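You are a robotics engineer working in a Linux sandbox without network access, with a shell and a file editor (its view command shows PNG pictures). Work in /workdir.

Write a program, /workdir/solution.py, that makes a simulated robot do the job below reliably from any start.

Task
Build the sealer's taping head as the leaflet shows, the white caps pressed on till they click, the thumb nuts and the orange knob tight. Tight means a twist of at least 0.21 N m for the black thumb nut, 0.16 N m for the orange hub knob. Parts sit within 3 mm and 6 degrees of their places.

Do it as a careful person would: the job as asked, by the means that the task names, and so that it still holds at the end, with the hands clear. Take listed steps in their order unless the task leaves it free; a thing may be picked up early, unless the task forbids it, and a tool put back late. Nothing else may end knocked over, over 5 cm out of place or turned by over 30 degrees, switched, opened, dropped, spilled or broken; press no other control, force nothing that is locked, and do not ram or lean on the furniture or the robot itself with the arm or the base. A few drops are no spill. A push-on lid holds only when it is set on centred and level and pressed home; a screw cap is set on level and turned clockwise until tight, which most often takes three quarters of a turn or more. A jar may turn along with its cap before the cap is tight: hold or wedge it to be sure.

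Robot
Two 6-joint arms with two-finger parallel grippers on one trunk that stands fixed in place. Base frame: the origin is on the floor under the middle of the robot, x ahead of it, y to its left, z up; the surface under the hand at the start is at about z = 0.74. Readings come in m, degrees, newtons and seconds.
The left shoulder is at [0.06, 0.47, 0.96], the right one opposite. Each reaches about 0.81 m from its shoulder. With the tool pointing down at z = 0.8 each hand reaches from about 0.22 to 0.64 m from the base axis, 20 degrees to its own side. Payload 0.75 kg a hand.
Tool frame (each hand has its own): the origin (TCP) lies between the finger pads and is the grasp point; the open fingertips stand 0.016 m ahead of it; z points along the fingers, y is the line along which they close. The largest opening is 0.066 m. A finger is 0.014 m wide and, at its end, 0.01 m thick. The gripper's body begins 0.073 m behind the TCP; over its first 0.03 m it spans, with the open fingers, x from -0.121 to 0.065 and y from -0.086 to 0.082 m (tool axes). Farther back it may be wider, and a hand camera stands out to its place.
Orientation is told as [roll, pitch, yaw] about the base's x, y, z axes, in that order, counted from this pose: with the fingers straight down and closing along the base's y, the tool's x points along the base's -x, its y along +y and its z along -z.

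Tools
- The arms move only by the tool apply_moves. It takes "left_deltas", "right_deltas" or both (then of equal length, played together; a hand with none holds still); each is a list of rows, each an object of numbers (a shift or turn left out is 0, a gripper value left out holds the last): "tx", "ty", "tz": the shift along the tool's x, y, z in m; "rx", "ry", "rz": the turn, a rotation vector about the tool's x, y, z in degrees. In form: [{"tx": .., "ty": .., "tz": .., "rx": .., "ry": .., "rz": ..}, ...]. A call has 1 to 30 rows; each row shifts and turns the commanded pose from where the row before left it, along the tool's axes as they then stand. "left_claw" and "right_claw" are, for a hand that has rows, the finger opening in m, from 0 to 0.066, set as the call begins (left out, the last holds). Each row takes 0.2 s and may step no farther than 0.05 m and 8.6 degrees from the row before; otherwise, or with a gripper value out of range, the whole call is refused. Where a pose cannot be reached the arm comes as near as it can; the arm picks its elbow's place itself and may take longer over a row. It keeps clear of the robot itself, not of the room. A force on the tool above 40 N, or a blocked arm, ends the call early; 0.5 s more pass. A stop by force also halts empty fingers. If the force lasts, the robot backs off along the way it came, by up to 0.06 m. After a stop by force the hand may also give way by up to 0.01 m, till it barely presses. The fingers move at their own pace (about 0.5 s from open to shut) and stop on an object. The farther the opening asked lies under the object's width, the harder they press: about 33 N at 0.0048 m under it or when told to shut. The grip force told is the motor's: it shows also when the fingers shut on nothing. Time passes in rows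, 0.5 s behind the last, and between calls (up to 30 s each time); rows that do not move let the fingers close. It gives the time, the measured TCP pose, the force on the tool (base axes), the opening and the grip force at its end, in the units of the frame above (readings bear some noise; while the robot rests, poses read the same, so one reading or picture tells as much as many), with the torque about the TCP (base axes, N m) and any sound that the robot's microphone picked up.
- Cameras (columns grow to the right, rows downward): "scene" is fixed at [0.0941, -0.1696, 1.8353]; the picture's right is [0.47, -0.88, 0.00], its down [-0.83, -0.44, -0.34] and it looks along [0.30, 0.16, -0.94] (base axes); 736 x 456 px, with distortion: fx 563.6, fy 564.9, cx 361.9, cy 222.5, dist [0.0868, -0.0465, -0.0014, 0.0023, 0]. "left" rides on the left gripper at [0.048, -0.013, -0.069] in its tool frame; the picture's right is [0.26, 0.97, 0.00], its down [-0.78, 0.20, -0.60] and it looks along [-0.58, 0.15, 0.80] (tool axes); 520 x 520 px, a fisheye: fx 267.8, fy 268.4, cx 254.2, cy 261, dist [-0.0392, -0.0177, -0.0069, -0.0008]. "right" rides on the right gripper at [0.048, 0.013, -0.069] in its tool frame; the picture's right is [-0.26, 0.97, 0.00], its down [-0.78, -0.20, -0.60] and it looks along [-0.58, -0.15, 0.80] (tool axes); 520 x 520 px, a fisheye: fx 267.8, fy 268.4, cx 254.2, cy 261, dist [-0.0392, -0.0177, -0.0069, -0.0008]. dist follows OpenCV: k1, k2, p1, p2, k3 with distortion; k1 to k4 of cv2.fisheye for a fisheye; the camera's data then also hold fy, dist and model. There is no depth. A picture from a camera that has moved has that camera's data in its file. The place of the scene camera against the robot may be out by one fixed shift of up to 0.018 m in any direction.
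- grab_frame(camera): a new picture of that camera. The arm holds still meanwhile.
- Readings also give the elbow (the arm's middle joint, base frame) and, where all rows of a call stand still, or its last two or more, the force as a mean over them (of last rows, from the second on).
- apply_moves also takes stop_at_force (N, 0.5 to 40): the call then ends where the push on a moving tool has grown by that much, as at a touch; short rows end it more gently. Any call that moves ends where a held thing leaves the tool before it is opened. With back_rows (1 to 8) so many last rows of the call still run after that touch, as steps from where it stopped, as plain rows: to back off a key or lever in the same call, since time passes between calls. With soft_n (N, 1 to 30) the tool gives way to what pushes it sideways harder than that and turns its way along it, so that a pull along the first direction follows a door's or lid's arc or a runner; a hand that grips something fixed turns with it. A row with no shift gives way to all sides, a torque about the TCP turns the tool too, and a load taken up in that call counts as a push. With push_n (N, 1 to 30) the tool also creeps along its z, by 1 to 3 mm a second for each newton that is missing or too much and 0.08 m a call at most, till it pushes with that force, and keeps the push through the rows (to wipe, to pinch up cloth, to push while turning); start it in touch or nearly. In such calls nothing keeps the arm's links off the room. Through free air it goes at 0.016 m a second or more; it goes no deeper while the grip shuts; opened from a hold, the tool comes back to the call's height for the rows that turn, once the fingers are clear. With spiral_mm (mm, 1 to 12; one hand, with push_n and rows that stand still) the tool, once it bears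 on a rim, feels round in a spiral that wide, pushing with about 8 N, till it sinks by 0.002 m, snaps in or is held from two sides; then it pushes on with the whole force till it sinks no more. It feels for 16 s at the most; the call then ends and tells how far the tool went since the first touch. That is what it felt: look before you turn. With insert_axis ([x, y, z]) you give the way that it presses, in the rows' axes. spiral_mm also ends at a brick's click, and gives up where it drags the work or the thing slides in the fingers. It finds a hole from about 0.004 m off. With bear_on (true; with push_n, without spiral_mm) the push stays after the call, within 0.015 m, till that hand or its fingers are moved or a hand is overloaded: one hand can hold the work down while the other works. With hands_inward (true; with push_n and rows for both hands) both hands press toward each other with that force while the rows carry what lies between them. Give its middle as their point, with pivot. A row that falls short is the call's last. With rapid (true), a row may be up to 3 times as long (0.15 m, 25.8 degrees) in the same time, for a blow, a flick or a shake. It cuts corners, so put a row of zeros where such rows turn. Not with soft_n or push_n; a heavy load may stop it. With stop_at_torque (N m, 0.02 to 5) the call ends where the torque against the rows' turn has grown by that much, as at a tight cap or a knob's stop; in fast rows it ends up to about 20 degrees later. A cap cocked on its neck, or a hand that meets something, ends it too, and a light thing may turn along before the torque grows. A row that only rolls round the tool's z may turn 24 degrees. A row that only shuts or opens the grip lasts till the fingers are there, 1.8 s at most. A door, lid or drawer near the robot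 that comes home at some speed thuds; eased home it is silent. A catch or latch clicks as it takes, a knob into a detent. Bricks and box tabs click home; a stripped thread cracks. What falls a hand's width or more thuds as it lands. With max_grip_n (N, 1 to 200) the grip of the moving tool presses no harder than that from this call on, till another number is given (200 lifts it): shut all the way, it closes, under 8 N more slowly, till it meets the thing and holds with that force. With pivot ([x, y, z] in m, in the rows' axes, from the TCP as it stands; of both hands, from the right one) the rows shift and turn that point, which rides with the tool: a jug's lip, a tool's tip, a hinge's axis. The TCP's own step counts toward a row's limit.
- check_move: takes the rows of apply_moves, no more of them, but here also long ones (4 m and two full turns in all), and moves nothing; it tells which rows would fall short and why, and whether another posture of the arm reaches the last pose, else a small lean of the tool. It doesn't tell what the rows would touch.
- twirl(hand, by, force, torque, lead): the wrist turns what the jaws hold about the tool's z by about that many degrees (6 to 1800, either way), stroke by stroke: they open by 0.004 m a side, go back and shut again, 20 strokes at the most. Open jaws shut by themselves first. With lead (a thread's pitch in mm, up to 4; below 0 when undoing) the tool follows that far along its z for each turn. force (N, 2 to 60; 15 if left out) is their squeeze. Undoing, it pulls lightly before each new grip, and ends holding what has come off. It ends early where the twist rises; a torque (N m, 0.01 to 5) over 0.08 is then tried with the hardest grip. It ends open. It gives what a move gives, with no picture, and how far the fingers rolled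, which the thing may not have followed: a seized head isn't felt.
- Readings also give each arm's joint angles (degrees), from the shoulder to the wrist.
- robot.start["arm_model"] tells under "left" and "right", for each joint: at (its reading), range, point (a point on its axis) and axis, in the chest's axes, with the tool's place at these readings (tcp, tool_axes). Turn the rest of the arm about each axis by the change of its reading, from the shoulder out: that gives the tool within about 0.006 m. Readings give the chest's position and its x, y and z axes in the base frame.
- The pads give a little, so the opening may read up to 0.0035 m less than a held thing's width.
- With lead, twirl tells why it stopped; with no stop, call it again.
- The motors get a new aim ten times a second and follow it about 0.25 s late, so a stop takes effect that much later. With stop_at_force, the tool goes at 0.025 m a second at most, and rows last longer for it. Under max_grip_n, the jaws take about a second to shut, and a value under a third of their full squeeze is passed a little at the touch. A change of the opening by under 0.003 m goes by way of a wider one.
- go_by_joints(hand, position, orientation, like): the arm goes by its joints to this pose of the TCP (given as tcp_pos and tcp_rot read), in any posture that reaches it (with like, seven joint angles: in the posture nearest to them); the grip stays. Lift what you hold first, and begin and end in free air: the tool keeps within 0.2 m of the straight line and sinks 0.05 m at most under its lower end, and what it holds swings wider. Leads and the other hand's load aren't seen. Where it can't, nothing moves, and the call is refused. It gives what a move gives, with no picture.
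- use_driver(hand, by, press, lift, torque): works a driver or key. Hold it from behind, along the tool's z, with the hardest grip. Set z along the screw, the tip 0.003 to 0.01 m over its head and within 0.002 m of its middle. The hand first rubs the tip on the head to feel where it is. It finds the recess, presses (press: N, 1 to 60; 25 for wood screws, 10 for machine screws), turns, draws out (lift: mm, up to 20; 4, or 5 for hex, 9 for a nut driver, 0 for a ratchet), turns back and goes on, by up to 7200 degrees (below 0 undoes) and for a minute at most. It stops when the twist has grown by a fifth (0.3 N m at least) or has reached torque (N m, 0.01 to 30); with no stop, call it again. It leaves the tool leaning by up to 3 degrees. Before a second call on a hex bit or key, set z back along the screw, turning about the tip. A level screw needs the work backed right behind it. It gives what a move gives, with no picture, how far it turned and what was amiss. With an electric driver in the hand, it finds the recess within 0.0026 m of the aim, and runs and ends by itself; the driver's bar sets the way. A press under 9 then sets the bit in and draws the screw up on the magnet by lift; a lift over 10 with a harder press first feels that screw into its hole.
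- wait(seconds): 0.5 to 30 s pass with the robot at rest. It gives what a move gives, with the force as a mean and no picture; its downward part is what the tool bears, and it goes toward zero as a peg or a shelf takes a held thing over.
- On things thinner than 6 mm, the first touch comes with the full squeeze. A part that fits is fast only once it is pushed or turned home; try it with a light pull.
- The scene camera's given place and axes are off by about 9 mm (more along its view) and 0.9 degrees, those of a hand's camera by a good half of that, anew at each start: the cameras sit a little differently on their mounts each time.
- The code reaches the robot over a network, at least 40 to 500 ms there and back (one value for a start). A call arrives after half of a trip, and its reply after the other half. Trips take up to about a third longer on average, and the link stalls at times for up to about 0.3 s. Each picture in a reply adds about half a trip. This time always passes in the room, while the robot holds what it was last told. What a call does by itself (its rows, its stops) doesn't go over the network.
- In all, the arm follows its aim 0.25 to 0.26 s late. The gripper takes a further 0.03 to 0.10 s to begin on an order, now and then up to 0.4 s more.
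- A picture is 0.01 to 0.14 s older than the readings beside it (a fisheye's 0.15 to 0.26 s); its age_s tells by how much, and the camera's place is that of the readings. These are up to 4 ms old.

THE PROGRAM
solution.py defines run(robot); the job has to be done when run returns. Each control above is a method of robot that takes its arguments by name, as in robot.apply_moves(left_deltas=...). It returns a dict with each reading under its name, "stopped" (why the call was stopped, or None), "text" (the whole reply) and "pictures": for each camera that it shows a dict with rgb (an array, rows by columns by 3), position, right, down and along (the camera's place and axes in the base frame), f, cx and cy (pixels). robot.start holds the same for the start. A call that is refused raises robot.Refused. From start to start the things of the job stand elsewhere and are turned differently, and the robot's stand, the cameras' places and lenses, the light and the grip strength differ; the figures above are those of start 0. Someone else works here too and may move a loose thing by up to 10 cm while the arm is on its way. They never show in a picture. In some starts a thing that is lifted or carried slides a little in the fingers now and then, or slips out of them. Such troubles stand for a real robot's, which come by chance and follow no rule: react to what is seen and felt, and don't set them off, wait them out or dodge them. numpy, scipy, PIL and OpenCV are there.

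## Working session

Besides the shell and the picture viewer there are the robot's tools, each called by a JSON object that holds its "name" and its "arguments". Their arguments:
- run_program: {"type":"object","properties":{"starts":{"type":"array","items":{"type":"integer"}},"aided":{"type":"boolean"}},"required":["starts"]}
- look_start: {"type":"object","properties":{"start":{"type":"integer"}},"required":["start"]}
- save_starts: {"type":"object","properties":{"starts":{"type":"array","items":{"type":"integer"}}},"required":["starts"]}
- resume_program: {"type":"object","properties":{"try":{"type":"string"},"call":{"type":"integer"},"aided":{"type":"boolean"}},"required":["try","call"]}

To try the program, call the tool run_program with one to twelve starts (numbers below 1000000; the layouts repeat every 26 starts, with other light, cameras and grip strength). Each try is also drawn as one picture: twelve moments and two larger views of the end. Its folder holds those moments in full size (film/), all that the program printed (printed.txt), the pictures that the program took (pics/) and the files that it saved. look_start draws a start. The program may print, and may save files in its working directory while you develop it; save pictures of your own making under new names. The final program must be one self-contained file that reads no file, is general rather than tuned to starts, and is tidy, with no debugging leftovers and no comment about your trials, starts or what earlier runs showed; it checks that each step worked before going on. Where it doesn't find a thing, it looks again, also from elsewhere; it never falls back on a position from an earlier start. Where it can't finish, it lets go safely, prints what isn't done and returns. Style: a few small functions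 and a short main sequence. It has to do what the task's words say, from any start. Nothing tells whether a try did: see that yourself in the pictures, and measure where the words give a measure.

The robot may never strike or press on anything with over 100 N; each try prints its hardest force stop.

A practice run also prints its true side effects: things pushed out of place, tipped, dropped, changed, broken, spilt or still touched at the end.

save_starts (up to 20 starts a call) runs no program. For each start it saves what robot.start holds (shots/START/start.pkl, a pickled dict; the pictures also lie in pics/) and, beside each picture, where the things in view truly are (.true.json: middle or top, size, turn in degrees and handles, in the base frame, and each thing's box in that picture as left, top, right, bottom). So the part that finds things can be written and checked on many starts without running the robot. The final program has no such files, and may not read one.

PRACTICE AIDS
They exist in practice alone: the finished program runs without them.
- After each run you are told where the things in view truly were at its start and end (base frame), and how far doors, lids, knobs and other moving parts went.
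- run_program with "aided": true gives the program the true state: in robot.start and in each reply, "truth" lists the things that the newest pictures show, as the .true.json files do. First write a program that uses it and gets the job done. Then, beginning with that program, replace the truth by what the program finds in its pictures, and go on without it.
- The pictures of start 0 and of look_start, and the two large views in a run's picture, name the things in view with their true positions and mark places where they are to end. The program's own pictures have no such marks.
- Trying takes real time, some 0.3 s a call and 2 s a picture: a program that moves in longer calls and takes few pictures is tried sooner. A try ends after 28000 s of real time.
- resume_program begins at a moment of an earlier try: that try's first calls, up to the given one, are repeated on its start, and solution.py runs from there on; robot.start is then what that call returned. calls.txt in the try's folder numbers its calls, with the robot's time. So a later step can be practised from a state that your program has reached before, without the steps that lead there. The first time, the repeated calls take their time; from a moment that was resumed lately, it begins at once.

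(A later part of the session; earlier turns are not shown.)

```bash
cd /workdir; cat src/f_find.py src/e_kinematics.py
```

```text
# ---------------------------------------------------------------- finding things

def plate_guesses(view):
    """Poses at which a yellow slab of the plate's size might lie on the table."""
    points = grid(np.arange(100, 750, 8), np.arange(-450, 450, 8), [TABLE + 16])[:, :, 0]
    pixels = view.pixels(points)
    yellow = (COLOURS['yellow'][view.at(view.code, pixels)] - .35) * view.at(view.clear, pixels)
    for yaw in (0, -12, 12, -24, 24):
        local = grid(np.arange(-160, 161, 8), np.arange(-160, 161, 8)) @ turn('z', yaw)[:2, :2]
        score = cv2.filter2D(yellow.astype(np.float32), -1, (abs(local) < (55, 150)).all(-1).astype(np.float32))
        score[(abs(points[..., :2] - (430, 0)) > (160, 220)).any(-1)] = 0
        yield pose(points.reshape(-1, 3)[score.argmax()] - (0, 0, 16), turn('z', yaw))


def first_sight_of_plate(view):
    """The plate as this view, whose pose is only roughly known, puts it; the view's pose is corrected to match."""
    start, best = view.T, (0, None, view.T)
    for guess in plate_guesses(view):
        view.T, plate = start, Thing('plate', guess)
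        fit_things([plate], [view], [], (20, 20, 6, 2, 2, 6), 40)
        fit_things([plate], [view], [], (10, 10, 6, 2, 2, 3), 20)
        level = pose((*plate.T[:2, 3], TABLE), turn('z', spin_of(plate.T[:3, :3])[2]))
        best = max(best, (support([plate], [view], [])[0], level, level @ inv(plate.T) @ start), key=lambda b: b[0])
    view.T = best[2]
    return Thing('plate', best[1]) if best[0] > .3 else None


UPRIGHT, LYING, UPTURNED = (turn('y', angle) for angle in (0, 90, 180))
CYLINDER = [(UPRIGHT, [0]), (LYING, range(0, 180, 12))]
ONE_SIDED = [(UPRIGHT, [0]), (UPTURNED, [0]), (LYING, range(0, 360, 20))]
ANY_YAW = [(UPRIGHT, range(0, 360, 4))]
# For each kind: how many there are, and the ways it can rest with the yaws at which each looks different.
STOCK = {
    'board': (1, ANY_YAW), 'leaflet': (1, [(turn('y', -62), range(-30, 31, 2))]), 'cover': (1, ANY_YAW),
    'roll': (1, [(UPRIGHT, [0])]), 'hub': (1, [(UPRIGHT, range(0, 120, 10))]),
    'black arm': (1, ANY_YAW), 'blue arm': (1, ANY_YAW),
    'link': (1, [(UPRIGHT, range(0, 180, 2))]), 'rack': (1, []),
    'red roller': (1, CYLINDER), 'black roller': (1, CYLINDER), 'brass roller': (1, CYLINDER),
    'knob': (1, [(UPRIGHT, range(0, 60, 10)), (UPTURNED, range(0, 60, 10)), (LYING, range(0, 360, 20))]),
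    'white roller': (2, CYLINDER), 'nut': (3, ONE_SIDED), 'cap': (2, ONE_SIDED), 'tube': (3, CYLINDER)}
FURNITURE, SCREWS, FASTENERS = ('plate', 'board', 'leaflet', 'rack'), ('nut', 'knob'), ('nut', 'knob', 'cap')
LEVELS = TABLE + np.array((0, 10, 16, 80))


class Volume:
    """For each cell of a box and each colour, the share of the views that see this colour there."""
    CELL, LOW, HIGH = 3, np.array((190, -790, TABLE + 2)), np.array((860, 790, TABLE + 102))
    CHANNELS = ['green', 'brass', 'red', 'orange', 'blue', 'wood', 'brown', 'black', 'white', 'grey']
    ALIKE = {'yellow': ['brass'], 'steel': ['grey', 'white'], 'grey': ['grey', 'white'], 'white': ['white', 'grey'],
             'bush': ['white', 'grey'], 'core': ['wood'], 'ruddy': ['red', 'orange'], 'hole': []}

    def __init__(self, views, on_table=None):
        self.cells = grid(*(np.arange(a, b, self.CELL) for a, b in zip(self.LOW, self.HIGH)))
        self.shares = np.zeros(self.cells.shape[:3] + (len(self.CHANNELS),), np.uint8)
        self.unseen = np.zeros(self.cells.shape[:3], np.uint8)
        table = np.stack([COLOURS[c] * 255 for c in self.CHANNELS], 1).astype(np.uint8)
        for k in range(0, len(self.cells), 16):
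            cells = self.cells[k:k + 16]
            total, weights = np.zeros(self.shares[k:k + 16].shape, np.float32), np.zeros(cells.shape[:3], np.float32)
            for view in views:
                near = (length(cells[:, :, 0] - view.eye) < 480) & (view.at(view.clear, view.pixels(cells[:, :, 0])) > 0)
                pixels = view.pixels(cells[near])
                weight = view.at(view.clear, pixels) * np.float32(300 / length(cells[near] - view.eye)) ** 2
                weights[near] += weight
                total[near] += table[view.at(view.code, pixels)] * weight[..., None]
            self.shares[k:k + 16] = total / (weights[..., None] + .2)
            self.unseen[k:k + 16] = 255 * .2 / (weights + .2)
        if on_table is None:
            green = cv2.erode(np.uint8(self.shares[:, :, 0, 0] > 150), np.ones((5, 5)))
            on_table = cv2.dilate(cv2.fillConvexPoly(0 * green, cv2.convexHull(cv2.findNonZero(green)), 1), np.ones((3, 3)))
        self.on_table, self.open = on_table, self.shares * cv2.dilate(on_table, np.ones((9, 9)))[..., None, None]

    def holds(self, thing):
        """Whether the thing is over the table."""
        cell = np.clip((thing.centre - self.LOW)[:2] / self.CELL, 0, np.array(self.on_table.shape) - 1).astype(int)
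        return thing.kind == 'leaflet' or self.on_table[tuple(cell)]

    def channels(self, colour):
        return [self.CHANNELS.index(c) for c in self.ALIKE.get(colour, [colour])]

    def explain(self, thing):
        """Takes a thing's own colours out of the cells above and below it."""
        if thing.kind == 'leaflet':
            local = put(inv(thing.T), self.cells[:, :, 0])
            self.open[(abs(local[..., 1]) < 225) & (local[..., 2] < 15)] = 0
        for solid, frame in zip(thing.shape.solids, thing.shape.frames):
            ring = outline(solid._replace(r=solid.r + 3), 2)[0]
            points = put(thing.T @ frame, [(*p, z) for p in ring for z in (solid.z0, solid.z1)])
            hull = cv2.convexHull(np.rint((points - self.LOW)[:, 1::-1] / self.CELL).astype(np.int32))
            under = cv2.fillConvexPoly(0 * self.on_table, hull, 1) > 0
            haze = points[:, 2].max() + (20 if 'grey' in self.ALIKE.get(solid.colour, '') else 200)
            for channel in self.channels(solid.colour):
                self.open[under, :int((haze - self.LOW[2]) / self.CELL), channel] = 0

    def guesses(self, kind, rest, yaws, count):
        """Scores and poses at which the colours inside a thing of this kind fit and those round it do not."""
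        shape, found = SHAPES[kind], []
        channel = self.channels(shape.solids[0].colour)[0]
        fresh, seen = np.pad(self.open[..., channel], 1), np.pad(self.shares[..., channel] + self.unseen, 1, 'edge')

        def share(volume, cells, offsets):
            index = np.clip(cells[:, None] + np.rint(offsets / self.CELL).astype(int) + 1, 1, np.array(volume.shape) - 1)
            return volume[index[..., 0], index[..., 1], index[..., 2]].mean(1) / 255

        lowest = (shape.rims[:, :3] @ rest[2]).min()
        inside, outside = shape.probes(rest)
        first = inside[inside[:, 2].argmax()]
        anchors = np.argwhere(self.open[..., channel] > 110)
        feet = self.LOW[2] + self.CELL * anchors[:, 2] - first[2] + lowest
        anchors = anchors[abs(feet[:, None] - LEVELS[:1 if kind in FURNITURE else 4 if kind in SCREWS else 3]).min(1) <= 1.5]
        for yaw in yaws:
            rot, cells = turn('z', yaw), anchors
            for probes, keep in ((8, 300 + 6000 // len(yaws)), (80, 20 + 1000 // len(yaws))):
                score = share(fresh, cells, (inside[:probes] - first) @ rot.T)
                score -= .8 * share(seen, cells, (outside[:probes] - first) @ rot.T)
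                best = np.argsort(-score)[:keep]
                cells, score = cells[best], score[best]
            found += zip(score, poses(self.LOW + self.CELL * cells - rot @ first, rot @ rest))
        found = sorted((f for f in found if f[0] > .15), key=lambda f: -f[0])
        places = np.array([T for _, T in found]).reshape(-1, 4, 4)
        centres, axes = places[:, :3] @ (*shape.centre, 1), places[:, :3, 0 if shape.radius > 55 else 2]
        left, chosen = np.arange(len(found)), []
        while len(left) and len(chosen) < count:
            chosen.append(left[0])
            left = left[(length(centres[left] - centres[left[0]]) > 12) | (axes[left] @ axes[left[0]] < .7)]
        return [found[k] for k in chosen]


def views_of(thing, views, count=5):
    """The views that show the thing largest."""
    points = put(thing.T, thing.shape.rims[::4, :3])
    worth = [view.at(view.clear, view.pixels(points)).mean() / length(thing.centre - view.eye) ** 2 for view in views]
    return [views[k] for k in np.argsort(worth)[::-1][:count] if worth[k] > 0] or views[:1]


def settle(thing, views, scene):
    """Fits a thing freely, and takes it to rest level on a known surface if that fits the views about as well."""
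    lean = min(10, 500 / thing.shape.radius)
    fit_things([thing], views, scene, (5, 5, 5, lean, lean, 8), 10 if thing.shape.radius < 70 else 20)
    free, thing.support, thing.level = thing.T, support([thing], views, scene)[0], False
    axis = free[:3, 2]
    level = np.array((0, 0, np.sign(axis[2]))) if abs(axis[2]) > .7 else unit(axis * (1, 1, 0))
    T = pose(thing.centre, spin(np.degrees(np.cross(axis, level))) @ free[:3, :3]) @ pose(-thing.shape.centre)
    drop = LEVELS - put(T, thing.shape.rims[:, :3])[:, 2].min()
    if abs(drop).min() < 4 and axis @ level > .96 and thing.support > .15:
        thing.T = pose((0, 0, drop[abs(drop).argmin()])) @ T
        fit_things([thing], views, scene, (2, 2, .5, .1, .1, 3), 3)
        flat = support([thing], views, scene)[0]
        thing.level = flat > .88 * thing.support
        thing.T, thing.support = (thing.T, flat) if thing.level else (free, thing.support)


def intrudes(thing, others):
    """Whether the thing reaches into the table or into one of the others."""
    points = put(thing.T, thing.shape.skin[::len(thing.shape.skin) // 150])
    return points[:, 2].min() < TABLE - 2.5 - thing.shape.radius / 30 or any(
        np.mean(other.shape.distance(put(inv(other.T), points)) < -2) > .06
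        or (other.kind == thing.kind and length(other.centre - thing.centre) < 12) for other in others)


def credit(thing, scene, phantoms):
    """The thing's support, less if it is small and rests on nothing known or was found wanting there before."""
    points = put(thing.T, thing.shape.skin[::len(thing.shape.skin) // 150]) - (0, 0, 3)
    floats = thing.shape.radius < 45 and points[:, 2].min() > TABLE + 1 and all(
        other.shape.distance(put(inv(other.T), points)).min() > 1 for other in scene)
    doubts = sum(other.kind == thing.kind and length(other.centre - thing.centre) < 10 for other in phantoms)
    return thing.support * .7 ** (floats + doubts)


def rack_guesses(views, scene):
    """The rack is mostly hidden by the cover, but the link lies across its rails."""
    places = [pose((*put(link.T, (x, y, 0))[:2], TABLE), turn('z', spin_of(link.T[:3, :3])[2] + yaw))
              for link in scene if link.kind == 'link'
              for x in (-10, 0, 10) for y in range(-80, 81, 20) for yaw in (-6, 0, 6)]
    racks = [Thing('rack', T) for T in places]
    return sorted(racks, key=lambda rack: -support([rack], views_of(rack, views, 3), scene, 6)[0])[:6]


def find(kind, count, volume, views, scene, phantoms):
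    """The things of this kind, up to count of them, that the views bear out."""
    queue, tried, found = list(enumerate(rack_guesses(views, scene))) if kind == 'rack' else [], [], []
    for rest in STOCK[kind][1]:
        things = [(score, Thing(kind, T)) for score, T in volume.guesses(kind, *rest, 60 if kind == 'tube' else 6 * count)]
        by_edges = sorted(things, key=lambda entry: -support([entry[1]], views_of(entry[1], views, 3), [], 4)[0])
        things = dict.fromkeys(thing for pair in zip(things, by_edges) for _, thing in pair)
        queue += zip(range(8 * count), things)
    for rank, thing in sorted(queue, key=lambda entry: entry[0]):
        if rank > 2 * count and sum(thing.support > (.3 if kind in ('board', 'leaflet') else .42) for thing in found) == count:
            break
        seen_in = views_of(thing, views, 5 if thing.shape.radius < 100 else 8)
        settle(thing, seen_in, scene)
        fits = [thing]
        for shift in (-7, 7) if .2 < thing.support < .42 and abs(thing.T[2, 2]) < .3 and kind != 'leaflet' else ():
            fits.append(Thing(kind, thing.T @ pose((0, 0, shift))))
            settle(fits[-1], seen_in, scene)
        for fit in fits:
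            fit.support = credit(fit, scene, phantoms)
        tried, found = [t for t in tried + fits if t.support > .23], []
        for thing in sorted(tried, key=lambda t: -t.support):
            if len(found) < count and volume.holds(thing) and not intrudes(thing, scene + found):
                found.append(thing)
    return found


def take_stock(views, scene, on_table=None, phantoms=()):
    """Adds to the scene all that it lacks and the views show; gives the map of the table top."""
    volume = Volume(views, on_table)
    for thing in scene:
        volume.explain(thing)
    for kind, (count, _) in STOCK.items():
        count -= sum(thing.kind == kind for thing in scene)
        for thing in find(kind, count, volume, views, scene, phantoms) if count else ():
            scene.append(thing)
            volume.explain(thing)
    return volume.on_table


# ---------------------------------------------------------------- the arms' geometry

SHOULDER = {'left': np.array((60., 470, 960)), 'right': np.array((60., -470, 960))}
UPPER_ARM, FOREARM, HAND = np.array((60., 0, 300)), 300, 199.8
DOWN = np.diag((-1., 1, -1))


def poses(places, rots):
    places, rots = np.asarray(places), np.asarray(rots)
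    T = np.zeros(np.broadcast_shapes(places.shape[:-1], rots.shape[:-2]) + (4, 4))
    T[..., :3, :3], T[..., :3, 3], T[..., 3, 3] = rots, places, 1
    return T


def about(axis, degrees):
    """Turns about one of the axes 0, 1, 2, for any array of angles."""
    angle, i, j = np.radians(degrees), (axis + 1) % 3, (axis + 2) % 3
    rots = np.zeros(np.shape(angle) + (3, 3))
    rots[..., axis, axis], rots[..., i, i], rots[..., j, j] = 1, np.cos(angle), np.cos(angle)
    rots[..., j, i], rots[..., i, j] = np.sin(angle), -np.sin(angle)
    return rots


def links_of(side, q):
    """The places and axes of the six joints, and the tool's pose."""
    rot, axes = np.eye(3), []
    for k, axis in enumerate((2, 1, 1, 2, 1, 2)):
        rot = rot @ about(axis, q[..., k])
        axes.append(rot[..., axis])
        if k == 1:
            elbow = SHOULDER[side] + rot @ UPPER_ARM
    wrist = elbow + FOREARM * axes[3]
    places = np.stack(np.broadcast_arrays(SHOULDER[side], SHOULDER[side], elbow, wrist, wrist, wrist), -2)
    return places, np.stack(axes, -2), poses(wrist + HAND * axes[5], rot)


def tool_of(side, q):
    return links_of(side, q)[2]


def joints_of(side, T):
    """The joint angles for tool poses, elbow up."""
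    wrist = T[..., :3, 3] - HAND * T[..., :3, 2] - SHOULDER[side]
    upper, crank = length(UPPER_ARM), np.arctan2(UPPER_ARM[0], UPPER_ARM[2])
    bend = np.arccos(np.clip((length(wrist) ** 2 - upper ** 2 - FOREARM ** 2) / (2 * upper * FOREARM), -1, 1))
    lean = np.arctan2(length(wrist[..., :2]), wrist[..., 2])
    lean = lean - np.arctan2(FOREARM * np.sin(bend), upper + FOREARM * np.cos(bend))
    waist = np.arctan2(wrist[..., 1], wrist[..., 0])
    M = np.swapaxes(about(2, np.degrees(waist)) @ about(1, np.degrees(lean + bend)), -1, -2) @ T[..., :3, :3]
    return np.degrees(np.stack([waist, lean - crank, bend + crank, np.arctan2(M[..., 1, 2], M[..., 0, 2]),
                                np.arccos(np.clip(M[..., 2, 2], -1, 1)), np.arctan2(M[..., 2, 1], -M[..., 2, 0])], -1))


class Model:
    """How an arm's true geometry differs from its readings, learnt from pictures of the base plate.

    The 18 errors are the joints' offsets, the base's shift and turn, and the camera's shift and turn."""
    SPREAD = np.diag((.3, .4, .3, 2.5, 2, 2.2, 1.5, 1.2, 1, .2, .35, .15, .6, .6, .6, .3, .3, .06))
    SPREAD[(0, 7, 6), (3, 3, 4)] = -.78, -2, 6.6

    def __init__(self, side, mount):
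        self.side, self.first_mount, self.errors, self.sightings = side, mount, np.zeros(18), []

    @property
    def base(self):
        return pose(SHOULDER[self.side] + self.errors[6:9], spin(self.errors[9:12])) @ pose(-SHOULDER[self.side])

    @property
    def mount(self):
        return self.first_mount @ pose(self.errors[12:15], spin(self.errors[15:]))

    def tool(self, q):
        return self.base @ tool_of(self.side, q + self.errors[:6])

    def joints(self, T):
        return joints_of(self.side, inv(self.base) @ T) - self.errors[:6]

    def add_sighting(self, q, camera_on_plate, information):
        doubt = np.linalg.inv(information) + np.diag(np.repeat((.3, .05), 3) ** 2)
        self.sightings.append((q, camera_on_plate, np.linalg.cholesky(np.linalg.inv(doubt)).T))

    def misfit(self, scaled_errors, plate_pose):
        self.errors = self.SPREAD @ scaled_errors
        q, cameras, weights = map(np.array, zip(*self.sightings))
        seen, expected = plate_pose @ cameras, self.tool(q) @ self.mount
        miss = np.c_[(seen - expected)[:, :3, 3], spin_of(seen[:, :3, :3] @ np.swapaxes(expected[:, :3, :3], 1, 2))]
        miss = np.einsum('nij,nj->ni', weights, miss)
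        return np.r_[scaled_errors, (miss / (1 + length(miss)[:, None] ** 2 / 25) ** .25).ravel()]


def calibrate(models, plate, plate_known=True):
    """Fits the arms' errors, and the plate's place unless that is known, to all sightings."""
    start = plate.T

    def misfit(x):
        plate.T = start if plate_known else start @ pose((*10 * x[:2], 0), turn('z', x[2]))
        return np.concatenate([x[:3] / 20] + [model.misfit(part, plate.T)
                                              for model, part in zip(models, x[3:].reshape(-1, 18))])

    first = np.concatenate([np.zeros(3)] + [np.linalg.solve(Model.SPREAD, model.errors) for model in models])
    misfit(least_squares(misfit, first, method='lm', max_nfev=8 * len(first), ftol=1e-4).x)
```

```bash
cd /workdir; cat src/c_view.py src/d_hand.py; cat build.py; cat dev/log.py dev/try3.py
```

```text
# ---------------------------------------------------------------- pictures

TABLE_RGB = np.array([96., 116., 100.])


def colour_tables():
    """For each named colour, how well each of 64**3 white-balanced RGB values fits it."""
    rgb = np.indices((64, 64, 64)).reshape(3, -1).T.astype(np.float32) * 4 + 2
    hue, saturation, value = cv2.cvtColor(rgb[None], cv2.COLOR_RGB2HSV)[0].T
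    light = rgb.mean(1) + 5
    warmth, greenness = (rgb[:, 0] - rgb[:, 2]) / light, (rgb[:, 1] - rgb[:, ::2].mean(1)) / light
    dark, neutral = ramp(light, 62, 48), ramp(greenness, .12, .08)

    def near(middle, half):
        return ramp(abs((hue - middle + 180) % 360 - 180), half + 5, half)

    tables = {
        'green': ramp(abs(warmth + .02), .16, .1) * (1 - neutral) * (1 - dark),
        'yellow': near(52, 9) * ramp(saturation, .5, .65) * ramp(value, 70, 110),
        'brass': near(50, 16) * ramp(saturation, .4, .52) * ramp(value, 25, 40),
        'red': near(3, 10) * ramp(saturation, .45, .6) * ramp(value, 40, 60),
        'orange': near(21, 6) * ramp(saturation, .58, .7) * ramp(value, 80, 120),
        'blue': near(222, 15) * ramp(saturation, .2, .35) * ramp(value, 30, 45),
        'wood': near(31, 8) * ramp(saturation, .25, .33) * ramp(saturation, .68, .58) * ramp(value, 60, 85),
        'brown': np.maximum(ramp(warmth, .05, .14) * ramp(light, 150, 125), dark) * ramp(abs(warmth - .2), .45, .35),
        'black': np.maximum(ramp(light, 100, 80) * neutral, dark) * ramp(abs(warmth) * light, 24, 14),
        'white': ramp(light, 70, 110) * ramp(abs(warmth), .42, .3) * neutral,
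        'grey': ramp(light, 55, 75) * ramp(abs(warmth), .35, .22) * neutral,
        'steel': 1 + 0 * value, 'hole': 1 + 0 * value}
    tables.update(bush=tables['white'], core=tables['wood'], ruddy=np.maximum(tables['red'], tables['orange']))
    shaded = {'black': np.maximum(ramp(light, 90, 70) * ramp(warmth, .05, .2), ramp(light, 130, 110) * neutral),
              'white': ramp(light, 40, 55) * neutral * ramp(abs(warmth), .5, .35)}
    return tables, {name: np.maximum(table, .8 * shaded.get(name, 0)) for name, table in tables.items()}


# The second set also allows for shadow and for light cast by the yellow plates.
COLOURS, LENIENT = colour_tables()


class View:
    """A white-balanced picture of a hand's fisheye camera and the camera's pose T."""

    def __init__(self, picture, gain=np.ones(3)):
        self.lens = [np.array(v, np.float32) for v in (
            (picture['f'], picture['fy']), (picture['cx'], picture['cy']), picture['dist'])]
        self.T = pose(1000 * np.array(picture['position']), np.array([picture[k] for k in ('right', 'down', 'along')]).T)
        self.T[:3, :3] = spin(spin_of(self.T[:3, :3]))
        rgb = np.ascontiguousarray(picture['rgb'])
        hue, saturation, value = cv2.split(cv2.cvtColor(rgb, cv2.COLOR_RGB2HSV))
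        table = (hue > 45) & (hue < 100) & (saturation > 20) & (value > 45)
        self.gain = TABLE_RGB / np.median(rgb[table], 0) if table.mean() > .02 else gain
        self.rgb = cv2.GaussianBlur(rgb * self.gain.astype(np.float32), (0, 0), .6)
        self.code = np.minimum(self.rgb / 4, 63).astype(np.int32) @ np.array((4096, 64, 1), np.int32)
        self.lit = np.zeros(rgb.shape[:2], np.uint8)
        self.lit[5:-5, 5:-5] = cv2.circle(self.lit.copy(), tuple(map(int, self.lens[1])), 270, 1, -1)[5:-5, 5:-5]
        self.clear = self.lit

    @property
    def eye(self):
        return self.T[:3, 3]

    def pixels(self, points):
        focus, centre, k = self.lens
        local = ((points - self.eye) @ self.T[:3, :3]).astype(np.float32)
        radius = np.hypot(local[..., 0], local[..., 1]) + 1e-6
        angle = np.minimum(np.arctan2(radius, local[..., 2]), 1.4)
        a2 = angle * angle
        scale = angle * (1 + a2 * (k[0] + a2 * (k[1] + a2 * (k[2] + a2 * k[3])))) / radius
        return local[..., :2] * scale[..., None] * focus + centre

    def at(self, image, pixels):
        index = np.clip(np.rint(pixels), 0, np.array(image.shape[1::-1]) - 1).astype(np.int32)
        return image[index[..., 1], index[..., 0]]

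    def blank(self, bodies, margin):
        """Leaves the convex hulls of these sets of points, and nothing else, out of all measurements."""
        self.clear = self.lit.copy()
        for points in bodies:
            hull = cv2.convexHull(np.rint(self.pixels(points)).astype(np.int32))
            cv2.fillConvexPoly(self.clear, hull, 0)
            cv2.polylines(self.clear, [hull], True, 0, 2 * margin)


# Edge points of a model, and for each the picture's edges across it: their offsets in pixels and strengths.
Trace = namedtuple('Trace', 'points normals scale offsets strengths')


def visible_edges(view, thing, scene):
    """The thing's edge points that no other thing of the scene and no finger hides."""
    eye = put(inv(thing.T), view.eye)
    points, normals, owner, outer = thing.shape.edges(eye)
    seen = ~thing.shape.hides(eye, points, owner)
    points, normals = put(thing.T, points), normals @ thing.T[:3, :3].T
    seen &= view.at(view.clear, view.pixels(points)) > 0
    sight = thing.centre - view.eye
    for other in scene:
        apart = other.centre - view.eye
        apart = length(apart - sight * np.clip(apart @ sight / (sight @ sight), 0, 1))
        if other is not thing and apart < other.shape.radius + thing.shape.radius:
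            back = inv(other.T)
            seen[seen] = ~other.shape.hides(put(back, view.eye), put(back, points[seen]))
    return points[seen], normals[seen], thing.shape.colours[owner[seen]], outer[seen]


def trace(view, points, normals, colours, outer, reach):
    """Looks for the edges of the right colour in the picture, up to reach pixels to both sides of each point."""
    if not len(points):
        return Trace(points, normals, np.ones(0), *np.zeros((2, 0, 2 * reach + 1)))
    pixels = view.pixels(points)
    along = unit(view.pixels(points + .3 * np.cross(unit(points - view.eye), normals)) - pixels)
    across = along[:, ::-1] * np.float32((1, -1))
    scale = ((view.pixels(points + .3 * normals) - pixels) * across).sum(1) / .3
    across *= np.sign(scale)[:, None]
    steps = np.arange(-reach - 4, reach + 3, dtype=np.float32)
    line = pixels[:, None] + steps[:, None] * across[:, None]
    one, two = (cv2.remap(view.rgb, line[:, 2:] + side * along[:, None], None, cv2.INTER_LINEAR) for side in (-.7, .7))
    change = (one + two)[:, 2:] - (one + two)[:, :-2]
    slope, skew = length(change) / 4, length(one - two)[:, 2:-2] / 1.4
    before, peak, after = slope[:, :-2], slope[:, 1:-1], slope[:, 2:]
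    offsets = steps[4:-2] + np.clip((after - before) / (2 * (2 * peak - before - after) + 1e-6), -.5, .5)
    grain = 2 + length(one[:, 2:-2]) / 70
    strengths = (peak >= before) * (peak > after) * peak ** 2 / (peak ** 2 + 2 * skew ** 2 + grain ** 2)
    code, (strict, member) = view.at(view.code, line), np.empty((2, *line.shape[:2]), np.float32)
    for colour in set(colours):
        own = colours == colour
        strict[own], member[own] = COLOURS[colour][code[own]], LENIENT[colour][code[own]]
    inside = np.maximum(member[:, 2:-4], .8 * member[:, :-6])
    plain, hole = np.isin(colours, ('steel', 'hole'))[:, None], (colours == 'hole')[:, None]
    strengths *= np.where(plain, .7, inside * np.where(outer[:, None], 1 - .7 * strict[:, 6:], .6 * member[:, 6:]))
    strengths *= (~hole | (change[:, 1:-1].sum(-1) > 0)) * view.at(view.clear, line[:, 4:-2])
    return Trace(points, normals, abs(scale), offsets, strengths)


def match(found, expected, blur):
    """For each point the edge that best fits the expected offset: how far it is from that, and its weight."""
    miss = found.offsets - expected[:, None]
    weight = found.strengths / (1 + (miss / blur) ** 2) ** 2
    rows, best = np.arange(len(miss)), weight.argmax(1)
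    return miss[rows, best], weight[rows, best]


def align(look, frame, spread, reach):
    """The rigid motion that brings a model onto its edges in the pictures.

    look(motion, reach) traces the moved model. The motion is about the given frame, whose three shifts and
    three turns are expected to stay within spread. Also gives the motion's six numbers and their information."""
    x, prior = np.zeros(6), np.diag(np.array(spread, float) ** -2)
    motion, information = np.eye(4), prior
    for span in [r for r in (40, 20, 10, 5) if r < reach * 1.4] + [3, 2]:
        found = look(motion, span)
        normals, arms = found.normals @ frame[:3, :3], put(inv(frame), found.points) - x[:3]
        slopes = np.c_[normals, np.radians(np.cross(arms, normals))] * found.scale[:, None]
        step = np.zeros(6)
        for blur in span * np.array((1, .7, .5, .5)):
            miss, weight = match(found, slopes @ step, blur)
            weighted = slopes.T * weight / (1 + blur ** 2 / 2)
            information = weighted @ slopes + prior
            step += np.linalg.solve(information, weighted @ miss - prior @ (x + step))
        x += step
        motion = frame @ pose(x[:3], spin(x[3:])) @ inv(frame)
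    return motion, x, information


def traced(things, views, scene, reach):
    traces = [trace(view, *visible_edges(view, thing, scene), reach) for view in views for thing in things]
    return Trace(*map(np.concatenate, zip(*traces)))


def fit_things(things, views, scene, spread, reach, frame=None):
    """Moves things, as one body, to where the pictures show them; about the first's centre unless a frame is given."""
    starts = [thing.T for thing in things]

    def look(motion, span):
        for thing, start in zip(things, starts):
            thing.T = motion @ start
        return traced(things, views, scene, span)

    motion = align(look, pose(things[0].centre) if frame is None else frame, spread, reach)[0]
    for thing, start in zip(things, starts):
        thing.T = motion @ start


def search_fit(things, views, scene, spread, frame, offsets, doubt=.93):
    """Fits things from where they are and from the most promising offsets (in the frame); keeps the best fit."""
    starts = [thing.T for thing in things]

    def shifted(offset):
        for thing, start in zip(things, starts):
            thing.T = frame @ offset @ inv(frame) @ start
        return things

    fits = []
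    for k, offset in enumerate([np.eye(4)] + sorted(offsets, key=lambda o: -support(shifted(o), views, scene, 5)[0])[:3]):
        fit_things(shifted(offset), views, scene, spread, 10, frame)
        fits.append((*support(things, views, scene), doubt if k else 1, [thing.T for thing in things]))
    score, _, _, best = max(fits, key=lambda fit: fit[0] * fit[1] ** .5 * fit[2])
    for thing, T in zip(things, best):
        thing.T = T
    return score


def fit_camera(view, things, scene, spread, reach):
    """Moves the camera to where the things, as the picture shows them, put it."""
    edges = [np.concatenate(part) for part in zip(*(visible_edges(view, thing, scene) for thing in things))]
    start = view.T

    def look(motion, span):
        view.T = inv(motion) @ start
        found = trace(view, *edges, span)
        return found._replace(points=put(motion, found.points), normals=found.normals @ motion[:3, :3].T)

    motion, _, information = align(look, pose(view.eye), spread, reach)
    view.T = inv(motion) @ start
    return information


def support(things, views, scene, reach=2):
    """How well the pictures bear out the things' edges (0 to 1), and how many edge points they show."""
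    found = traced(things, views, scene, reach)
    count = len(found.points)
    return match(found, np.zeros(count), reach)[1].sum() / (count + 5), count


# ---------------------------------------------------------------- the hand, in tool axes

def line(a, b, n):
    return np.linspace(a, b, n, dtype=float)


def cage(*levels):
    """Points on the edges of a tapering box, whose levels are (z, x from, x to, y from, y to)."""
    rings = np.array([[(x0, y0, z), (x1, y0, z), (x1, y1, z), (x0, y1, z)] for z, x0, x1, y0, y1 in levels], float)
    return np.vstack([line(rings, np.roll(rings, 1, 1), 5).reshape(-1, 3), line(rings[1:], rings[:-1], 5).reshape(-1, 3)])


FINGER = [cage((16.3, -1.5, 8.5, 0, 1.5), (-35, -19, 19, 4.5, 23)),
          cage((-35, -19, 19, 4.5, 23), (-42, -22, 27, 5, 25), (-54, -26, 28, 6, 27), (-73, -26, 22, 6, 27))]
FINGER_EDGES = [line((-2.3, .2, 13.9), (-22.6, 5.55, -45), 30), line((8.9, 2.2, 14.2), (18.5, 22, -32.4), 30),
                line((.5, 0, 16.3), (6.5, 0, 16.3), 5)]


def both_fingers(points, gap):
    return [(points + (0, gap / 2, 0)) * (1, side, 1) for side in (1, -1)]


def finger_edges(eye, gap):
    """Points on the outline of the open fingers, with outward normals."""
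    points, normals = [], []
    for edge in FINGER_EDGES:
        for run, inner in zip(both_fingers(edge, gap), both_fingers(np.array((2, 5, -12)), gap)):
            normal = unit(np.cross(run - eye, run[-1] - run[0]))
            points.append(run)
            normals.append(normal * np.sign(((run - inner) * normal).sum(1))[:, None])
    return np.vstack(points), np.vstack(normals)


def true_mount(view, told, gap):
    """The camera's true pose on the tool, found from where it sees the open fingers."""
    view.T, black = told, COLOURS['black'][view.code]
    points, normals = finger_edges(view.eye, gap)
    shift, steps = np.zeros(3), np.indices((11, 11, 11)).reshape(3, -1).T - 5
    for size in (3, 1):
        shifts = shift + size * steps
        inside, outside = (view.at(black, view.pixels(points + side * size * normals - shifts[:, None]))
                           for side in (-.7, .7))
        shift = shifts[np.argsort((outside - inside).mean(1))[:5]].mean(0)
    start = pose(shift) @ told

    def look(motion, span):
        view.T = inv(motion) @ start
        points, normals = finger_edges(view.eye, gap)
        found = trace(view, points, normals, np.full(len(points), 'black'), np.full(len(points), True), span)
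        return found._replace(points=put(motion, points))

    return inv(align(look, pose(start[:3, 3]), (5, 5, 5, .2, .2, .2), 10)[0]) @ start


def blank_hand(view, tool, gap, only_front=False):
    """Masks the fingers in a view; only their front faces hide what is held between them."""
    parts = [part[part[:, 0] > 8] if only_front else part for part in FINGER]
    view.blank([put(tool, points) for part in parts for points in both_fingers(part, gap)], 3)
import glob,sys,pickle
src=''.join(open(f).read() for f in sorted(glob.glob('/workdir/src/*.py')))
open('/workdir/tmp/sol.py','w').write(src)
if len(sys.argv)>1:
    extra=''.join('\n\n'+open('/workdir/dev/'+a+'.py').read() for a in sys.argv[1:] if a!='final')
    if 'FINGERPRINTS' in extra:
        F={tuple(pickle.load(open(f,'rb'))['left_tcp_pos']):int(f.split('/')[-2]) for f in glob.glob('/workdir/shots/*/start.pkl')}
        extra=extra.replace('FINGERPRINTS',repr(F))
    open('/workdir/solution.py','w').write(src+extra)
import pickle,time,traceback,builtins,sys
np.set_printoptions(precision=1,suppress=True,linewidth=220)
class Dev: calls=0; t=0; snaps=[]; f=None; bench=None; view=None; depth=0; part=0; limit=4500
def L(*a):
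    Dev.f=Dev.f or open('log.txt','w'); builtins.print('%4d %6.1f'%(Dev.calls,Dev.t),*a,file=Dev.f,flush=True)
def wrap(owner,name,before=None,after=None):
    get=(lambda: globals()[name]) if owner is None else (lambda: getattr(owner,name)); old=get()
    def new(*a,**k):
        s=before(*a,**k) if before else None
        r=old(*a,**k)
        if after: after(r,s,*a,**k)
        return r
    globals().__setitem__(name,new) if owner is None else setattr(owner,name,new)
STD=('time:','left_','right_','chest','left joints','right joints','stops so far','truth')
def f1(a): return '['+' '.join('%.1f'%x for x in np.ravel(a))+']'
def f2(a): return '['+' '.join('%.2f'%x for x in np.ravel(a))+']'
def P6(T): return f1(T[:3,3])+f1(spin_of(T[:3,:3]))
def FT(arm): return 'F'+f1(arm.readings[arm.side+'_force'])+' T'+f2(arm.readings[arm.side+'_torque'])
def _call(r,s,arm,name,**k):
    Dev.calls+=1; R=arm.readings; Dev.t=R['time']
    odd=[l for l in R['text'].split('\n') if l and not l.startswith(STD)] if name!='grab_frame' else []
    opt=' '.join('%s=%s'%(a,np.round(b,3) if not isinstance(b,str) else b) for a,b in k.items() if 'deltas' not in a and a!='insert_axis')
    if name!='grab_frame' and (odd or R['stopped'] or 'push' in opt or 'claw=0.0 ' in opt+' '): L('  call',opt,'gap %.1f'%arm.gap,'grip',R[arm.side+'_finger_force'],FT(arm),' | '.join(odd).replace('; the commanded pose is now the measured one','').replace(' (the readings are from after the stop)',''))
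    if odd and not getattr(Dev,'keys',0) and 'sound' in ' '.join(odd): Dev.keys=1; L('KEYS',list(R))
    if R['stopped']: L('  .',[l for l in R['text'].split('\n') if l.startswith('stops so far')])
wrap(Arm,'call',after=_call)
def _look(v,s,arm):
    v.n=Dev.calls; v.side=arm.side; v.gap=arm.gap; v.mount=arm.model.mount; p=dict(arm.readings['pictures'][arm.side]); p['rgb']=cv2.imencode('.jpg',p['rgb'],[1,95,cv2.IMWRITE_JPEG_SAMPLING_FACTOR,cv2.IMWRITE_JPEG_SAMPLING_FACTOR_444])[1]
    pickle.dump(dict(pic=p,T=v.T,side=arm.side,gap=arm.gap,mount=v.mount,q=v.q,gain=v.gain,truth=arm.readings.get('truth')),open('v%04d.pkl'%v.n,'wb'))
wrap(Arm,'look',after=_look)
def _fol(r,s,arm,path,free=True,**k):
    T=path[-1]; p=arm.grip[:3,3] if arm.held else (0,0,0); e=put(arm.tool,p)-put(T,p)
    L('   %s %s n%d to %s miss %s%s %s'%(arm.side[0],'free' if free else 'touch',len(path),f1(put(T,p)),f1(e),f1(spin_of(arm.tool[:3,:3]@T[:3,:3].T)),FT(arm)))
    pickle.dump(dict(n=Dev.calls,t=Dev.t,side=arm.side,free=free,held=arm.held and arm.held.kind,q0=s[0],aim0=s[1],bias0=s[2],target=arm.joints(np.array(path)),q=arm.q,aim=arm.aim,sent=Dev.sent,k=k,way=arm.landing[0],ok=r),open('moves.pkl','ab'))
wrap(Arm,'follow',lambda arm,*a,**k:(arm.q,arm.aim,arm.bias.copy()),_fol)
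wrap(Arm,'send',lambda arm,aims,*a,**k:setattr(Dev,'sent',np.array(aims)))
def snap(tag,views,things,T0,scene):
    pickle.dump(dict(tag=tag,views=[(v.n,v.T) for v in views],ks=[scene.index(t) for t in things if t in scene],T0=T0,scene=[(t.kind,t.T,t.loose) for t in scene]),open('snaps.pkl','ab'))
def _ft0(things,*a,**k): Dev.depth+=1; return things[0].T
def _ft(r,T0,things,views,scene,spread,a=None,b=None,**kw):
    Dev.depth-=1
    if Dev.depth: return
    thing=things[0]; frame=a if isinstance(a,np.ndarray) else b
    F=pose(thing.centre) if frame is None else frame; d=inv(F)@thing.T@inv(T0)@F; s=support(things,views[-1:],scene)
    L('  fit',thing.kind,'v%d'%views[-1].n,'moved',P6(d),'sup %.2f/%d'%s,'at',f1(thing.centre),'yaw %.1f'%yaw_of(thing.T) if 'arm' in thing.kind else ''); snap('fit' if scene else 'grip',views,things,T0,scene or Dev.bench.scene)
wrap(None,'fit_things',_ft0,_ft); wrap(None,'search_fit',_ft0,_ft)
def _fc(r,T0,view,things,scene,spread,reach):
    if Dev.depth: return
    p=put(view.T,(0,0,120)); d=view.T@inv(T0); L('  cam v%d'%view.n,'moved',f1(put(d,p)-p)+f2(spin_of(d[:3,:3])),'sup',*['%.2f/%d'%support([t],[view],scene) for t in things]); snap('cam',[view],things,T0,scene)
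wrap(None,'fit_camera',lambda v,*a:v.T,_fc)
def describe(t): return '%s(%.0f %.0f %.0f t%.0f%s s%.2f)'%(t.kind,*t.centre,np.degrees(np.arccos(np.clip(t.T[2,2],-1,1))),'L' if t.level else '',t.support)
def _in(*a,**k): Dev.depth+=1; return time.process_time(),list(Dev.bench.scene) if Dev.bench else []
def _ts(r,s,views,scene,*a):
    Dev.depth-=1; L('stock %.0fs'%(time.process_time()-s[0]),len(scene),' '.join(describe(t) for t in scene if t not in s[1]))
    pickle.dump(dict(views=[(v.n,v.T) for v in views],scene=[(t.kind,t.T,t.loose,t.level) for t in scene],before=[(t.kind,t.T,t.loose,t.level) for t in s[1]],on_table=r),open('stock%04d.pkl'%Dev.calls,'wb'))
wrap(None,'take_stock',_in,_ts)
def _out(*a,**k): Dev.depth-=1
wrap(None,'first_sight_of_plate',_in,_out)
def tiltof(T): return np.degrees(np.arccos(np.clip(-T[2,2],-1,1)))*(1 if T[2,0]<=0 else -1)
def _pm(b,m,seat):
    if m.arm is None: return L('MOVE none',describe(m.thing))
    L('MOVE',describe(m.thing),m.arm.side,'cost %.1f open %.0f tilt %.0f>%.0f'%(m.cost,m.opening,tiltof(m.source@m.grasp),tiltof(m.target@m.grasp)),'tcp',f1(m.grasp[:3,3]),'final' if m.final else 'via',f1(m.target[:3,3]))
wrap(None,'carry_out',_pm)
def note(name,owner=None): wrap(owner,name,lambda *a,**k:L(' '+name.upper()))
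for n in('put_down','aim_at','lower','recover','set_aside','examine','tighten','press_home','centre_swings','reach_for','stand_back'): note(n)
for n in('search_near','search_all'): note(n,Bench)
def _mi(self,*a): Exception.__init__(self,*a); L('MISHAP',*a,'<',' < '.join(f.name for f in traceback.extract_stack()[-2:-9:-1] if f.name!='new'))
Mishap.__init__=_mi
wrap(None,'examine',after=lambda r,s,b,seat,*a:L('DONE' if seat.done else 'ON' if seat.part in b.scene else 'NOT ON',seat.kind))
for n in('slip_on','start_thread'): wrap(None,n,lambda arm,seat,w,n=n:L(' '+n.upper(),w,f1(on_seat(seat,arm))),lambda r,s,arm,seat,w:L('  ->',r,f1(on_seat(seat,arm)),FT(arm)))
wrap(None,'lower',after=lambda r,s,arm,seat,d:L('  lowered',f1(on_seat(seat,arm)),'for %.0f'%d,FT(arm)))
wrap(None,'turn_once',after=lambda r,s,arm,seat,tools,force,**k:L('  stroke n%d f%.0f'%(len(tools),force),'stop' if k else '','->',r))
wrap(None,'centre_swings',after=lambda r,s,b:L('CENTRED' if r else 'NOT CENTRED',*['%.1f'%x.yaw_of(x.part.T) for x in b.stages[0]]))
wrap(Arm,'push',after=lambda r,s,arm,*a,**k:L('  pushed to',f1((arm.tool@arm.grip)[:3,3] if arm.held else arm.tool[:3,3]),FT(arm)))
def _nm(r,t,*a):
    if time.process_time()-t>10: L('  planned in %.0fs'%(time.process_time()-t))
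wrap(None,'next_move',lambda *a:time.process_time(),_nm)
def _fp(b,seat):
    save_state(b)
    if Dev.t>Dev.limit: raise KeyboardInterrupt
wrap(None,'fit_part',_fp)
def _cap(arm,*a,**k):
    if Dev.t>Dev.limit+300: raise KeyboardInterrupt
wrap(Arm,'call',_cap)
def print(*a): L('PRINT',*a,traceback.format_exc() if sys.exc_info()[0] else ''); builtins.print(*a)
def _bi(b,robot): Dev.bench=b
wrap(Bench,'__init__',_bi)
def save_state(bench,extra=None):
    keep=[(a.robot,a.readings) for a in bench.arms]
    for a in bench.arms: a.robot=a.readings=None
    import io; f=io.BytesIO(); f.write(pickle.dumps(plain((bench,extra)))); open('state%04d.pkl'%Dev.calls,'wb').write(f.getvalue())
    for a,k in zip(bench.arms,keep): a.robot,a.readings=k
def plain(o,memo=None):
    memo={} if memo is None else memo
    if id(o) in memo: return memo[id(o)]
    if type(o).__name__ in('Bench','Arm','Model','Thing','Seat'):
        d=memo[id(o)]={'__cls':type(o).__name__}; d.update({k:plain(v,memo) for k,v in o.__dict__.items()}); return d
    if isinstance(o,(list,tuple)): return type(o)(plain(x,memo) for x in o)
    if isinstance(o,dict): return {k:plain(v,memo) for k,v in o.items()}
    return o
def unplain(o,memo=None):
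    memo={} if memo is None else memo
    if id(o) in memo: return memo[id(o)]
    if isinstance(o,dict) and '__cls' in o:
        x=memo[id(o)]=object.__new__(globals()[o['__cls']]); x.__dict__.update({k:unplain(v,memo) for k,v in o.items() if k!='__cls'}); return x
    if isinstance(o,(list,tuple)): return type(o)(unplain(x,memo) for x in o)
    if isinstance(o,dict): return {k:unplain(v,memo) for k,v in o.items()}
    return o
def load_state(path,robot):
    bench,extra=unplain(pickle.load(open(path,'rb'))); R=dict(robot.start); Dev.bench=bench; Dev.calls=int(path[-8:-4])
    for a in bench.arms: a.robot,a.readings=robot,R
    return bench,extra
def which(robot):
    F=FINGERPRINTS; return F[min(F,key=lambda p:length(np.array(p)-robot.start['left_tcp_pos']))]
def run(robot):
    Dev.limit=1250
    try:
        bench=Bench(robot); bench.survey(); S=bench.seats; n=which(robot); L('START',n)
        plan=[0,1,'c',2,3,4,5,6,'c',7,8,9,10,11,12] if n in(5,6,17,22) else [17,18,19,10,11,12,13,14,15,16] if n in(13,14) else [10,11,12,13,14,17,18,19,15,16]
        for k in plan:
            try: centre_swings(bench) if k=='c' else fit_part(bench,S[k])
            except Unfinished as e:
                L('UNFINISHED',e)
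                if S[k].kind not in('nut','cap','white roller','brass roller','knob','roll'): break
    except KeyboardInterrupt: L('TIME')
    except Exception: print('crash')
```

```bash
cd /workdir; ls runs/016_start14 | head -5; cat lg.sh ov.sh so.sh; for s in 14 2 16; do echo == $s; grep -n "stroke\|TIGHTEN\|DONE nut\|DONE knob\|torque\b.*stop\|grown\|left the" runs/016_start$s/log.txt | grep -v "stop_at_torque=0.35 gap" | cut -c1-170 | awk '{print}' | grep -B1 -A0 "n3 \|False\|TIGHTEN\|DONE" | head -50; done
```

```text
calls.txt
film
film.png
log.txt
moves.pkl
#!/bin/bash
# lg.sh run from to [all]
awk -v a=$2 -v b=$3 '$1+0>=a && $1+0<=b' runs/$1/log.txt | sed "s/  */ /g; s/^ //; s/-0\.0\b/0/g; s/\b0\.0\b/0/g; s/\b0\././g; s/^\([0-9]*\) \([0-9]*\)\.[0-9]/\1 \2/" | if [ -z "$4" ]; then grep -v ' free n\| touch n'; else cat; fi | cut -c1-${W:-220}
#!/bin/bash
# ov.sh run : overview of the events of a run
grep -E 'MOVE|MISHAP|DONE|NOT ON| ON |CENTRED|UNFIN|TIME|PRINT|heard|Error' runs/$1/log.txt | sed -E 's/  */ /g; s/^ //; s/^([0-9]+) ([0-9]+)\.[0-9]/\1/; s/ roller//g; s/ open [0-9]+//; s/ tcp \[[^]]*\]//; s/final \[.*//; s/ < (fit_part|carry_out|run|<module>).*//; s/call .*heard/heard/; s/cost /c/; s/tilt //; s/ (l|r)(eft|ight) / \1 /; s/\.[0-9]([] ])/\1/g' | cut -c1-${W:-120} | awk '{printf "%s%s", ($2=="MOVE"?"\n":" | "), $0} END{print ""}'
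#!/bin/bash
# so.sh run... : insertion attempts
for r in "$@"; do awk -v r=${r#*start} '/MOVE/{k=$4; if($5 ~ /^(arm|roller)/) k=k substr($5,1,1); sub(/\(.*/,"",k); for(i=5;i<14;i++) if($i=="left"||$i=="right") h=substr($i,1,1)} /SLIP_ON|START_THREAD/{s=$0; sub(/.*(SLIP_ON|START_THREAD) /,"",s); n=$1; sp=""} /first touch/{sp="SP"} /  -> /{if(s!=""){t=$0; sub(/.*-> /,"",t); sub(/ F\[.*/,"",t); print k,r":"n,h,s,sp,t; s=""}}' runs/$r/log.txt; done | sed 's/True/ok/; s/False/FAIL/; s/-0\.0/0/g; s/\b0\././g' | sort -s -k1,1 | awk '{k=$1; $1=""; printf "%s%s", (k!=p? "\n"k":" : " |"), $0; p=k} END{print ""}'
== 14
171: 163  387.5  TIGHTEN
186: 177  413.8   stroke n3 f0  -> (True, 0.09, np.int64(30))
--
272: 263  689.1   stroke n9 f14 stop -> (True, 0.31, np.int64(120))
276: 267  697.1   stroke n3 f14  -> (True, 0.26, np.int64(30))
281: 272  712.1   stroke n9 f18 stop -> (True, 0.32, np.int64(120))
285: 276  720.2   stroke n3 f18  -> (True, 0.3, np.int64(30))
289: 280  735.4   stroke n9 f22 stop -> (True, 0.38, np.int64(120))
293: 284  743.3   stroke n3 f22  -> (True, 0.35, np.int64(30))
298: 289  759.0   stroke n9 f27 stop -> (True, 0.58, np.int64(120))
302: 293  766.1   stroke n3 f27  -> (True, 0.5, np.int64(30))
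308: 296  772.8 DONE knob
475: 421 1042.5  TIGHTEN
488: 434 1073.0   stroke n3 f0  -> (True, -0.07, np.int64(30))
--
539: 497 1290.3   stroke n14 f20 stop -> (True, 0.2, np.int64(195))
548: 505 1305.2   stroke n14 f20 stop -> (False, 0.13, np.int64(45))
552: 509 1313.5   stroke n3 f20  -> (True, 0.11, np.int64(30))
554: 511 1322.0   call  gap 0.2 grip 11.6 F[2.2 -4.2 1.3] T[0.13 0.08 -0.01] stopped in row 30 (left hand): the held thing left the tool
559: 516 1333.5   stroke n14 f25  -> (False, 0.03, np.int64(195))
565: 522 1344.1   stroke n3 f25  -> (True, 0.31, np.int64(30))
571: 525 1350.3 DONE nut
== 2
269: 241  534.1  TIGHTEN
282: 253  555.2   stroke n3 f0  -> (True, 0.04, np.int64(30))
--
333: 315  749.8   stroke n14 f20 stop -> (True, 0.39, np.int64(195))
339: 321  759.2   stroke n3 f20  -> (True, 0.31, np.int64(30))
345: 326  765.5   stroke n14 f25 stop -> (False, 0.05, np.int64(15))
349: 330  772.0   stroke n3 f25  -> (True, 0.34, np.int64(30))
351: 332  778.5   call  gap 0.0 grip 15.9 F[-0.9 0.1 -0.8] T[-0.02 -0.02 -0.04] stopped in row 24 (left hand): the held thing left the tool
357: 337  789.2   stroke n14 f31  -> (False, 0.05, np.int64(150))
362: 342  797.0   stroke n3 f31  -> (True, 0.22, np.int64(30))
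368: 347  816.8   stroke n14 f39 stop -> (False, 0.05, np.int64(195))
372: 351  823.5   stroke n3 f39  -> (True, 0.21, np.int64(30))
380: 358  841.6   stroke n14 f49 stop -> (False, 0.01, np.int64(120))
384: 362  847.8   stroke n3 f49  -> (True, 0.24, np.int64(30))
391: 368  857.7   stroke n14 f61 stop -> (False, -0.01, np.int64(45))
395: 372  864.0   stroke n3 f61  -> (True, 0.27, np.int64(30))
397: 374  869.9   call  gap 0.0 grip 15.5 F[-1.8 0.7 -0.8] T[0.01 -0.01 -0.06] stopped in row 21 (left hand): the held thing left the tool
401: 377  876.5   stroke n14 f76  -> (False, -0.01, np.int64(120))
405: 381  883.1   stroke n3 f76  -> (True, 0.15, np.int64(30))
411: 386  900.4   stroke n14 f76 stop -> (False, 0.04, np.int64(150))
415: 390  907.0   stroke n3 f76  -> (True, 0.12, np.int64(30))
421: 395  923.0   stroke n14 f76 stop -> (False, 0.05, np.int64(150))
425: 399  929.7   stroke n3 f76  -> (True, 0.18, np.int64(30))
431: 404  950.4   stroke n14 f76 stop -> (False, 0.01, np.int64(195))
435: 408  957.0   stroke n3 f76  -> (True, 0.25, np.int64(30))
441: 413  963.5   stroke n14 f95 stop -> (False, -0.05, np.int64(15))
447: 419  972.8   stroke n3 f95  -> (True, 0.22, np.int64(30))
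449: 421  978.6   call  gap 0.3 grip 16.3 F[-2.3 0.9 -1.2] T[-0.11 -0.17 0.01] stopped in row 20 (left hand): the held thing left the tool
453: 424  985.6   stroke n14 f119  -> (False, 0.04, np.int64(135))
457: 428  992.3   stroke n3 f119  -> (True, 0.22, np.int64(30))
465: 435 1011.4   stroke n14 f149 stop -> (False, 0.02, np.int64(150))
469: 439 1018.0   stroke n3 f149  -> (True, 0.1, np.int64(30))
477: 446 1040.8   stroke n14 f149 stop -> (False, 0.03, np.int64(195))
482: 451 1048.8   stroke n3 f149  -> (True, 0.18, np.int64(30))
491: 459 1059.9   stroke n14 f149 stop -> (False, 0.01, np.int64(15))
495: 463 1066.5   stroke n3 f149  -> (True, 0.19, np.int64(30))
497: 465 1073.0   call  gap 0.0 grip 16.1 F[-0.2 -1.0 0.0] T[0.08 0.06 0.00] stopped in row 24 (left hand): the held thing left the tool
502: 469 1082.4   stroke n14 f149  -> (False, -0.02, np.int64(165))
508: 475 1091.9   stroke n3 f149  -> (True, 0.24, np.int64(30))
516: 482 1103.4   stroke n14 f186 stop -> (False, -0.02, np.int64(45))
520: 486 1109.8   stroke n3 f186  -> (True, 0.18, np.int64(30))
522: 488 1116.5   call  gap 0.1 grip 16.0 F[-0.3 -0.3 0.5] T[0.07 0.03 -0.05] stopped in row 25 (left hand): the held thing left the tool
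526: 491 1124.3   stroke n14 f186  -> (False, -0.01, np.int64(165))
532: 497 1134.1   stroke n3 f186  -> (True, 0.3, np.int64(30))
542: 502 1141.5  TIGHTEN
551: 510 1156.4   stroke n3 f0  -> (True, 0.05, np.int64(30))
557: 515 1170.5   stroke n14 f20 stop -> (False, 0.0, np.int64(135))
561: 519 1177.4   stroke n3 f20  -> (True, 0.47, np.int64(30))
567: 522 1182.2 DONE nut
== 16
247: 216  473.9  TIGHTEN
259: 228  502.1   stroke n3 f0  -> (True, 0.04, np.int64(30))
--
310: 290  698.4   stroke n14 f20 stop -> (True, 0.1, np.int64(195))
316: 295  713.6   stroke n14 f20 stop -> (False, 0.0, np.int64(150))
320: 299  720.4   stroke n3 f20  -> (True, 0.27, np.int64(30))
326: 304  728.1   stroke n14 f25 stop -> (False, -0.02, np.int64(15))
330: 308  734.6   stroke n3 f25  -> (True, 0.22, np.int64(30))
332: 310  739.0   call  gap 0.0 grip 22.8 F[3.5 -3.6 0.3] T[0.19 0.11 -0.02] stopped in row 14 (left hand): the held thing left the tool
337: 314  746.1   stroke n14 f31  -> (False, 0.01, np.int64(75))
341: 318  752.6   stroke n3 f31  -> (True, 0.39, np.int64(30))
347: 321  760.1 DONE nut
454: 401  912.0  TIGHTEN
470: 416  938.4   stroke n3 f0  -> (True, 0.08, np.int64(30))
--
565: 511 1243.8   stroke n9 f14 stop -> (True, 0.31, np.int64(120))
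569: 515 1251.2   stroke n3 f14  -> (True, 0.23, np.int64(30))
573: 519 1264.9   stroke n9 f18 stop -> (True, 0.29, np.int64(120))
577: 523 1272.3   stroke n3 f18  -> (True, 0.33, np.int64(30))
581: 527 1285.9   stroke n9 f22 stop -> (True, 0.39, np.int64(120))
585: 531 1292.8   stroke n3 f22  -> (True, 0.34, np.int64(30))
589: 535 1305.5   stroke n9 f27 stop -> (True, 0.54, np.int64(120))
593: 539 1312.2   stroke n3 f27  -> (True, 0.5, np.int64(30))
599: 542 1318.3 DONE knob
```

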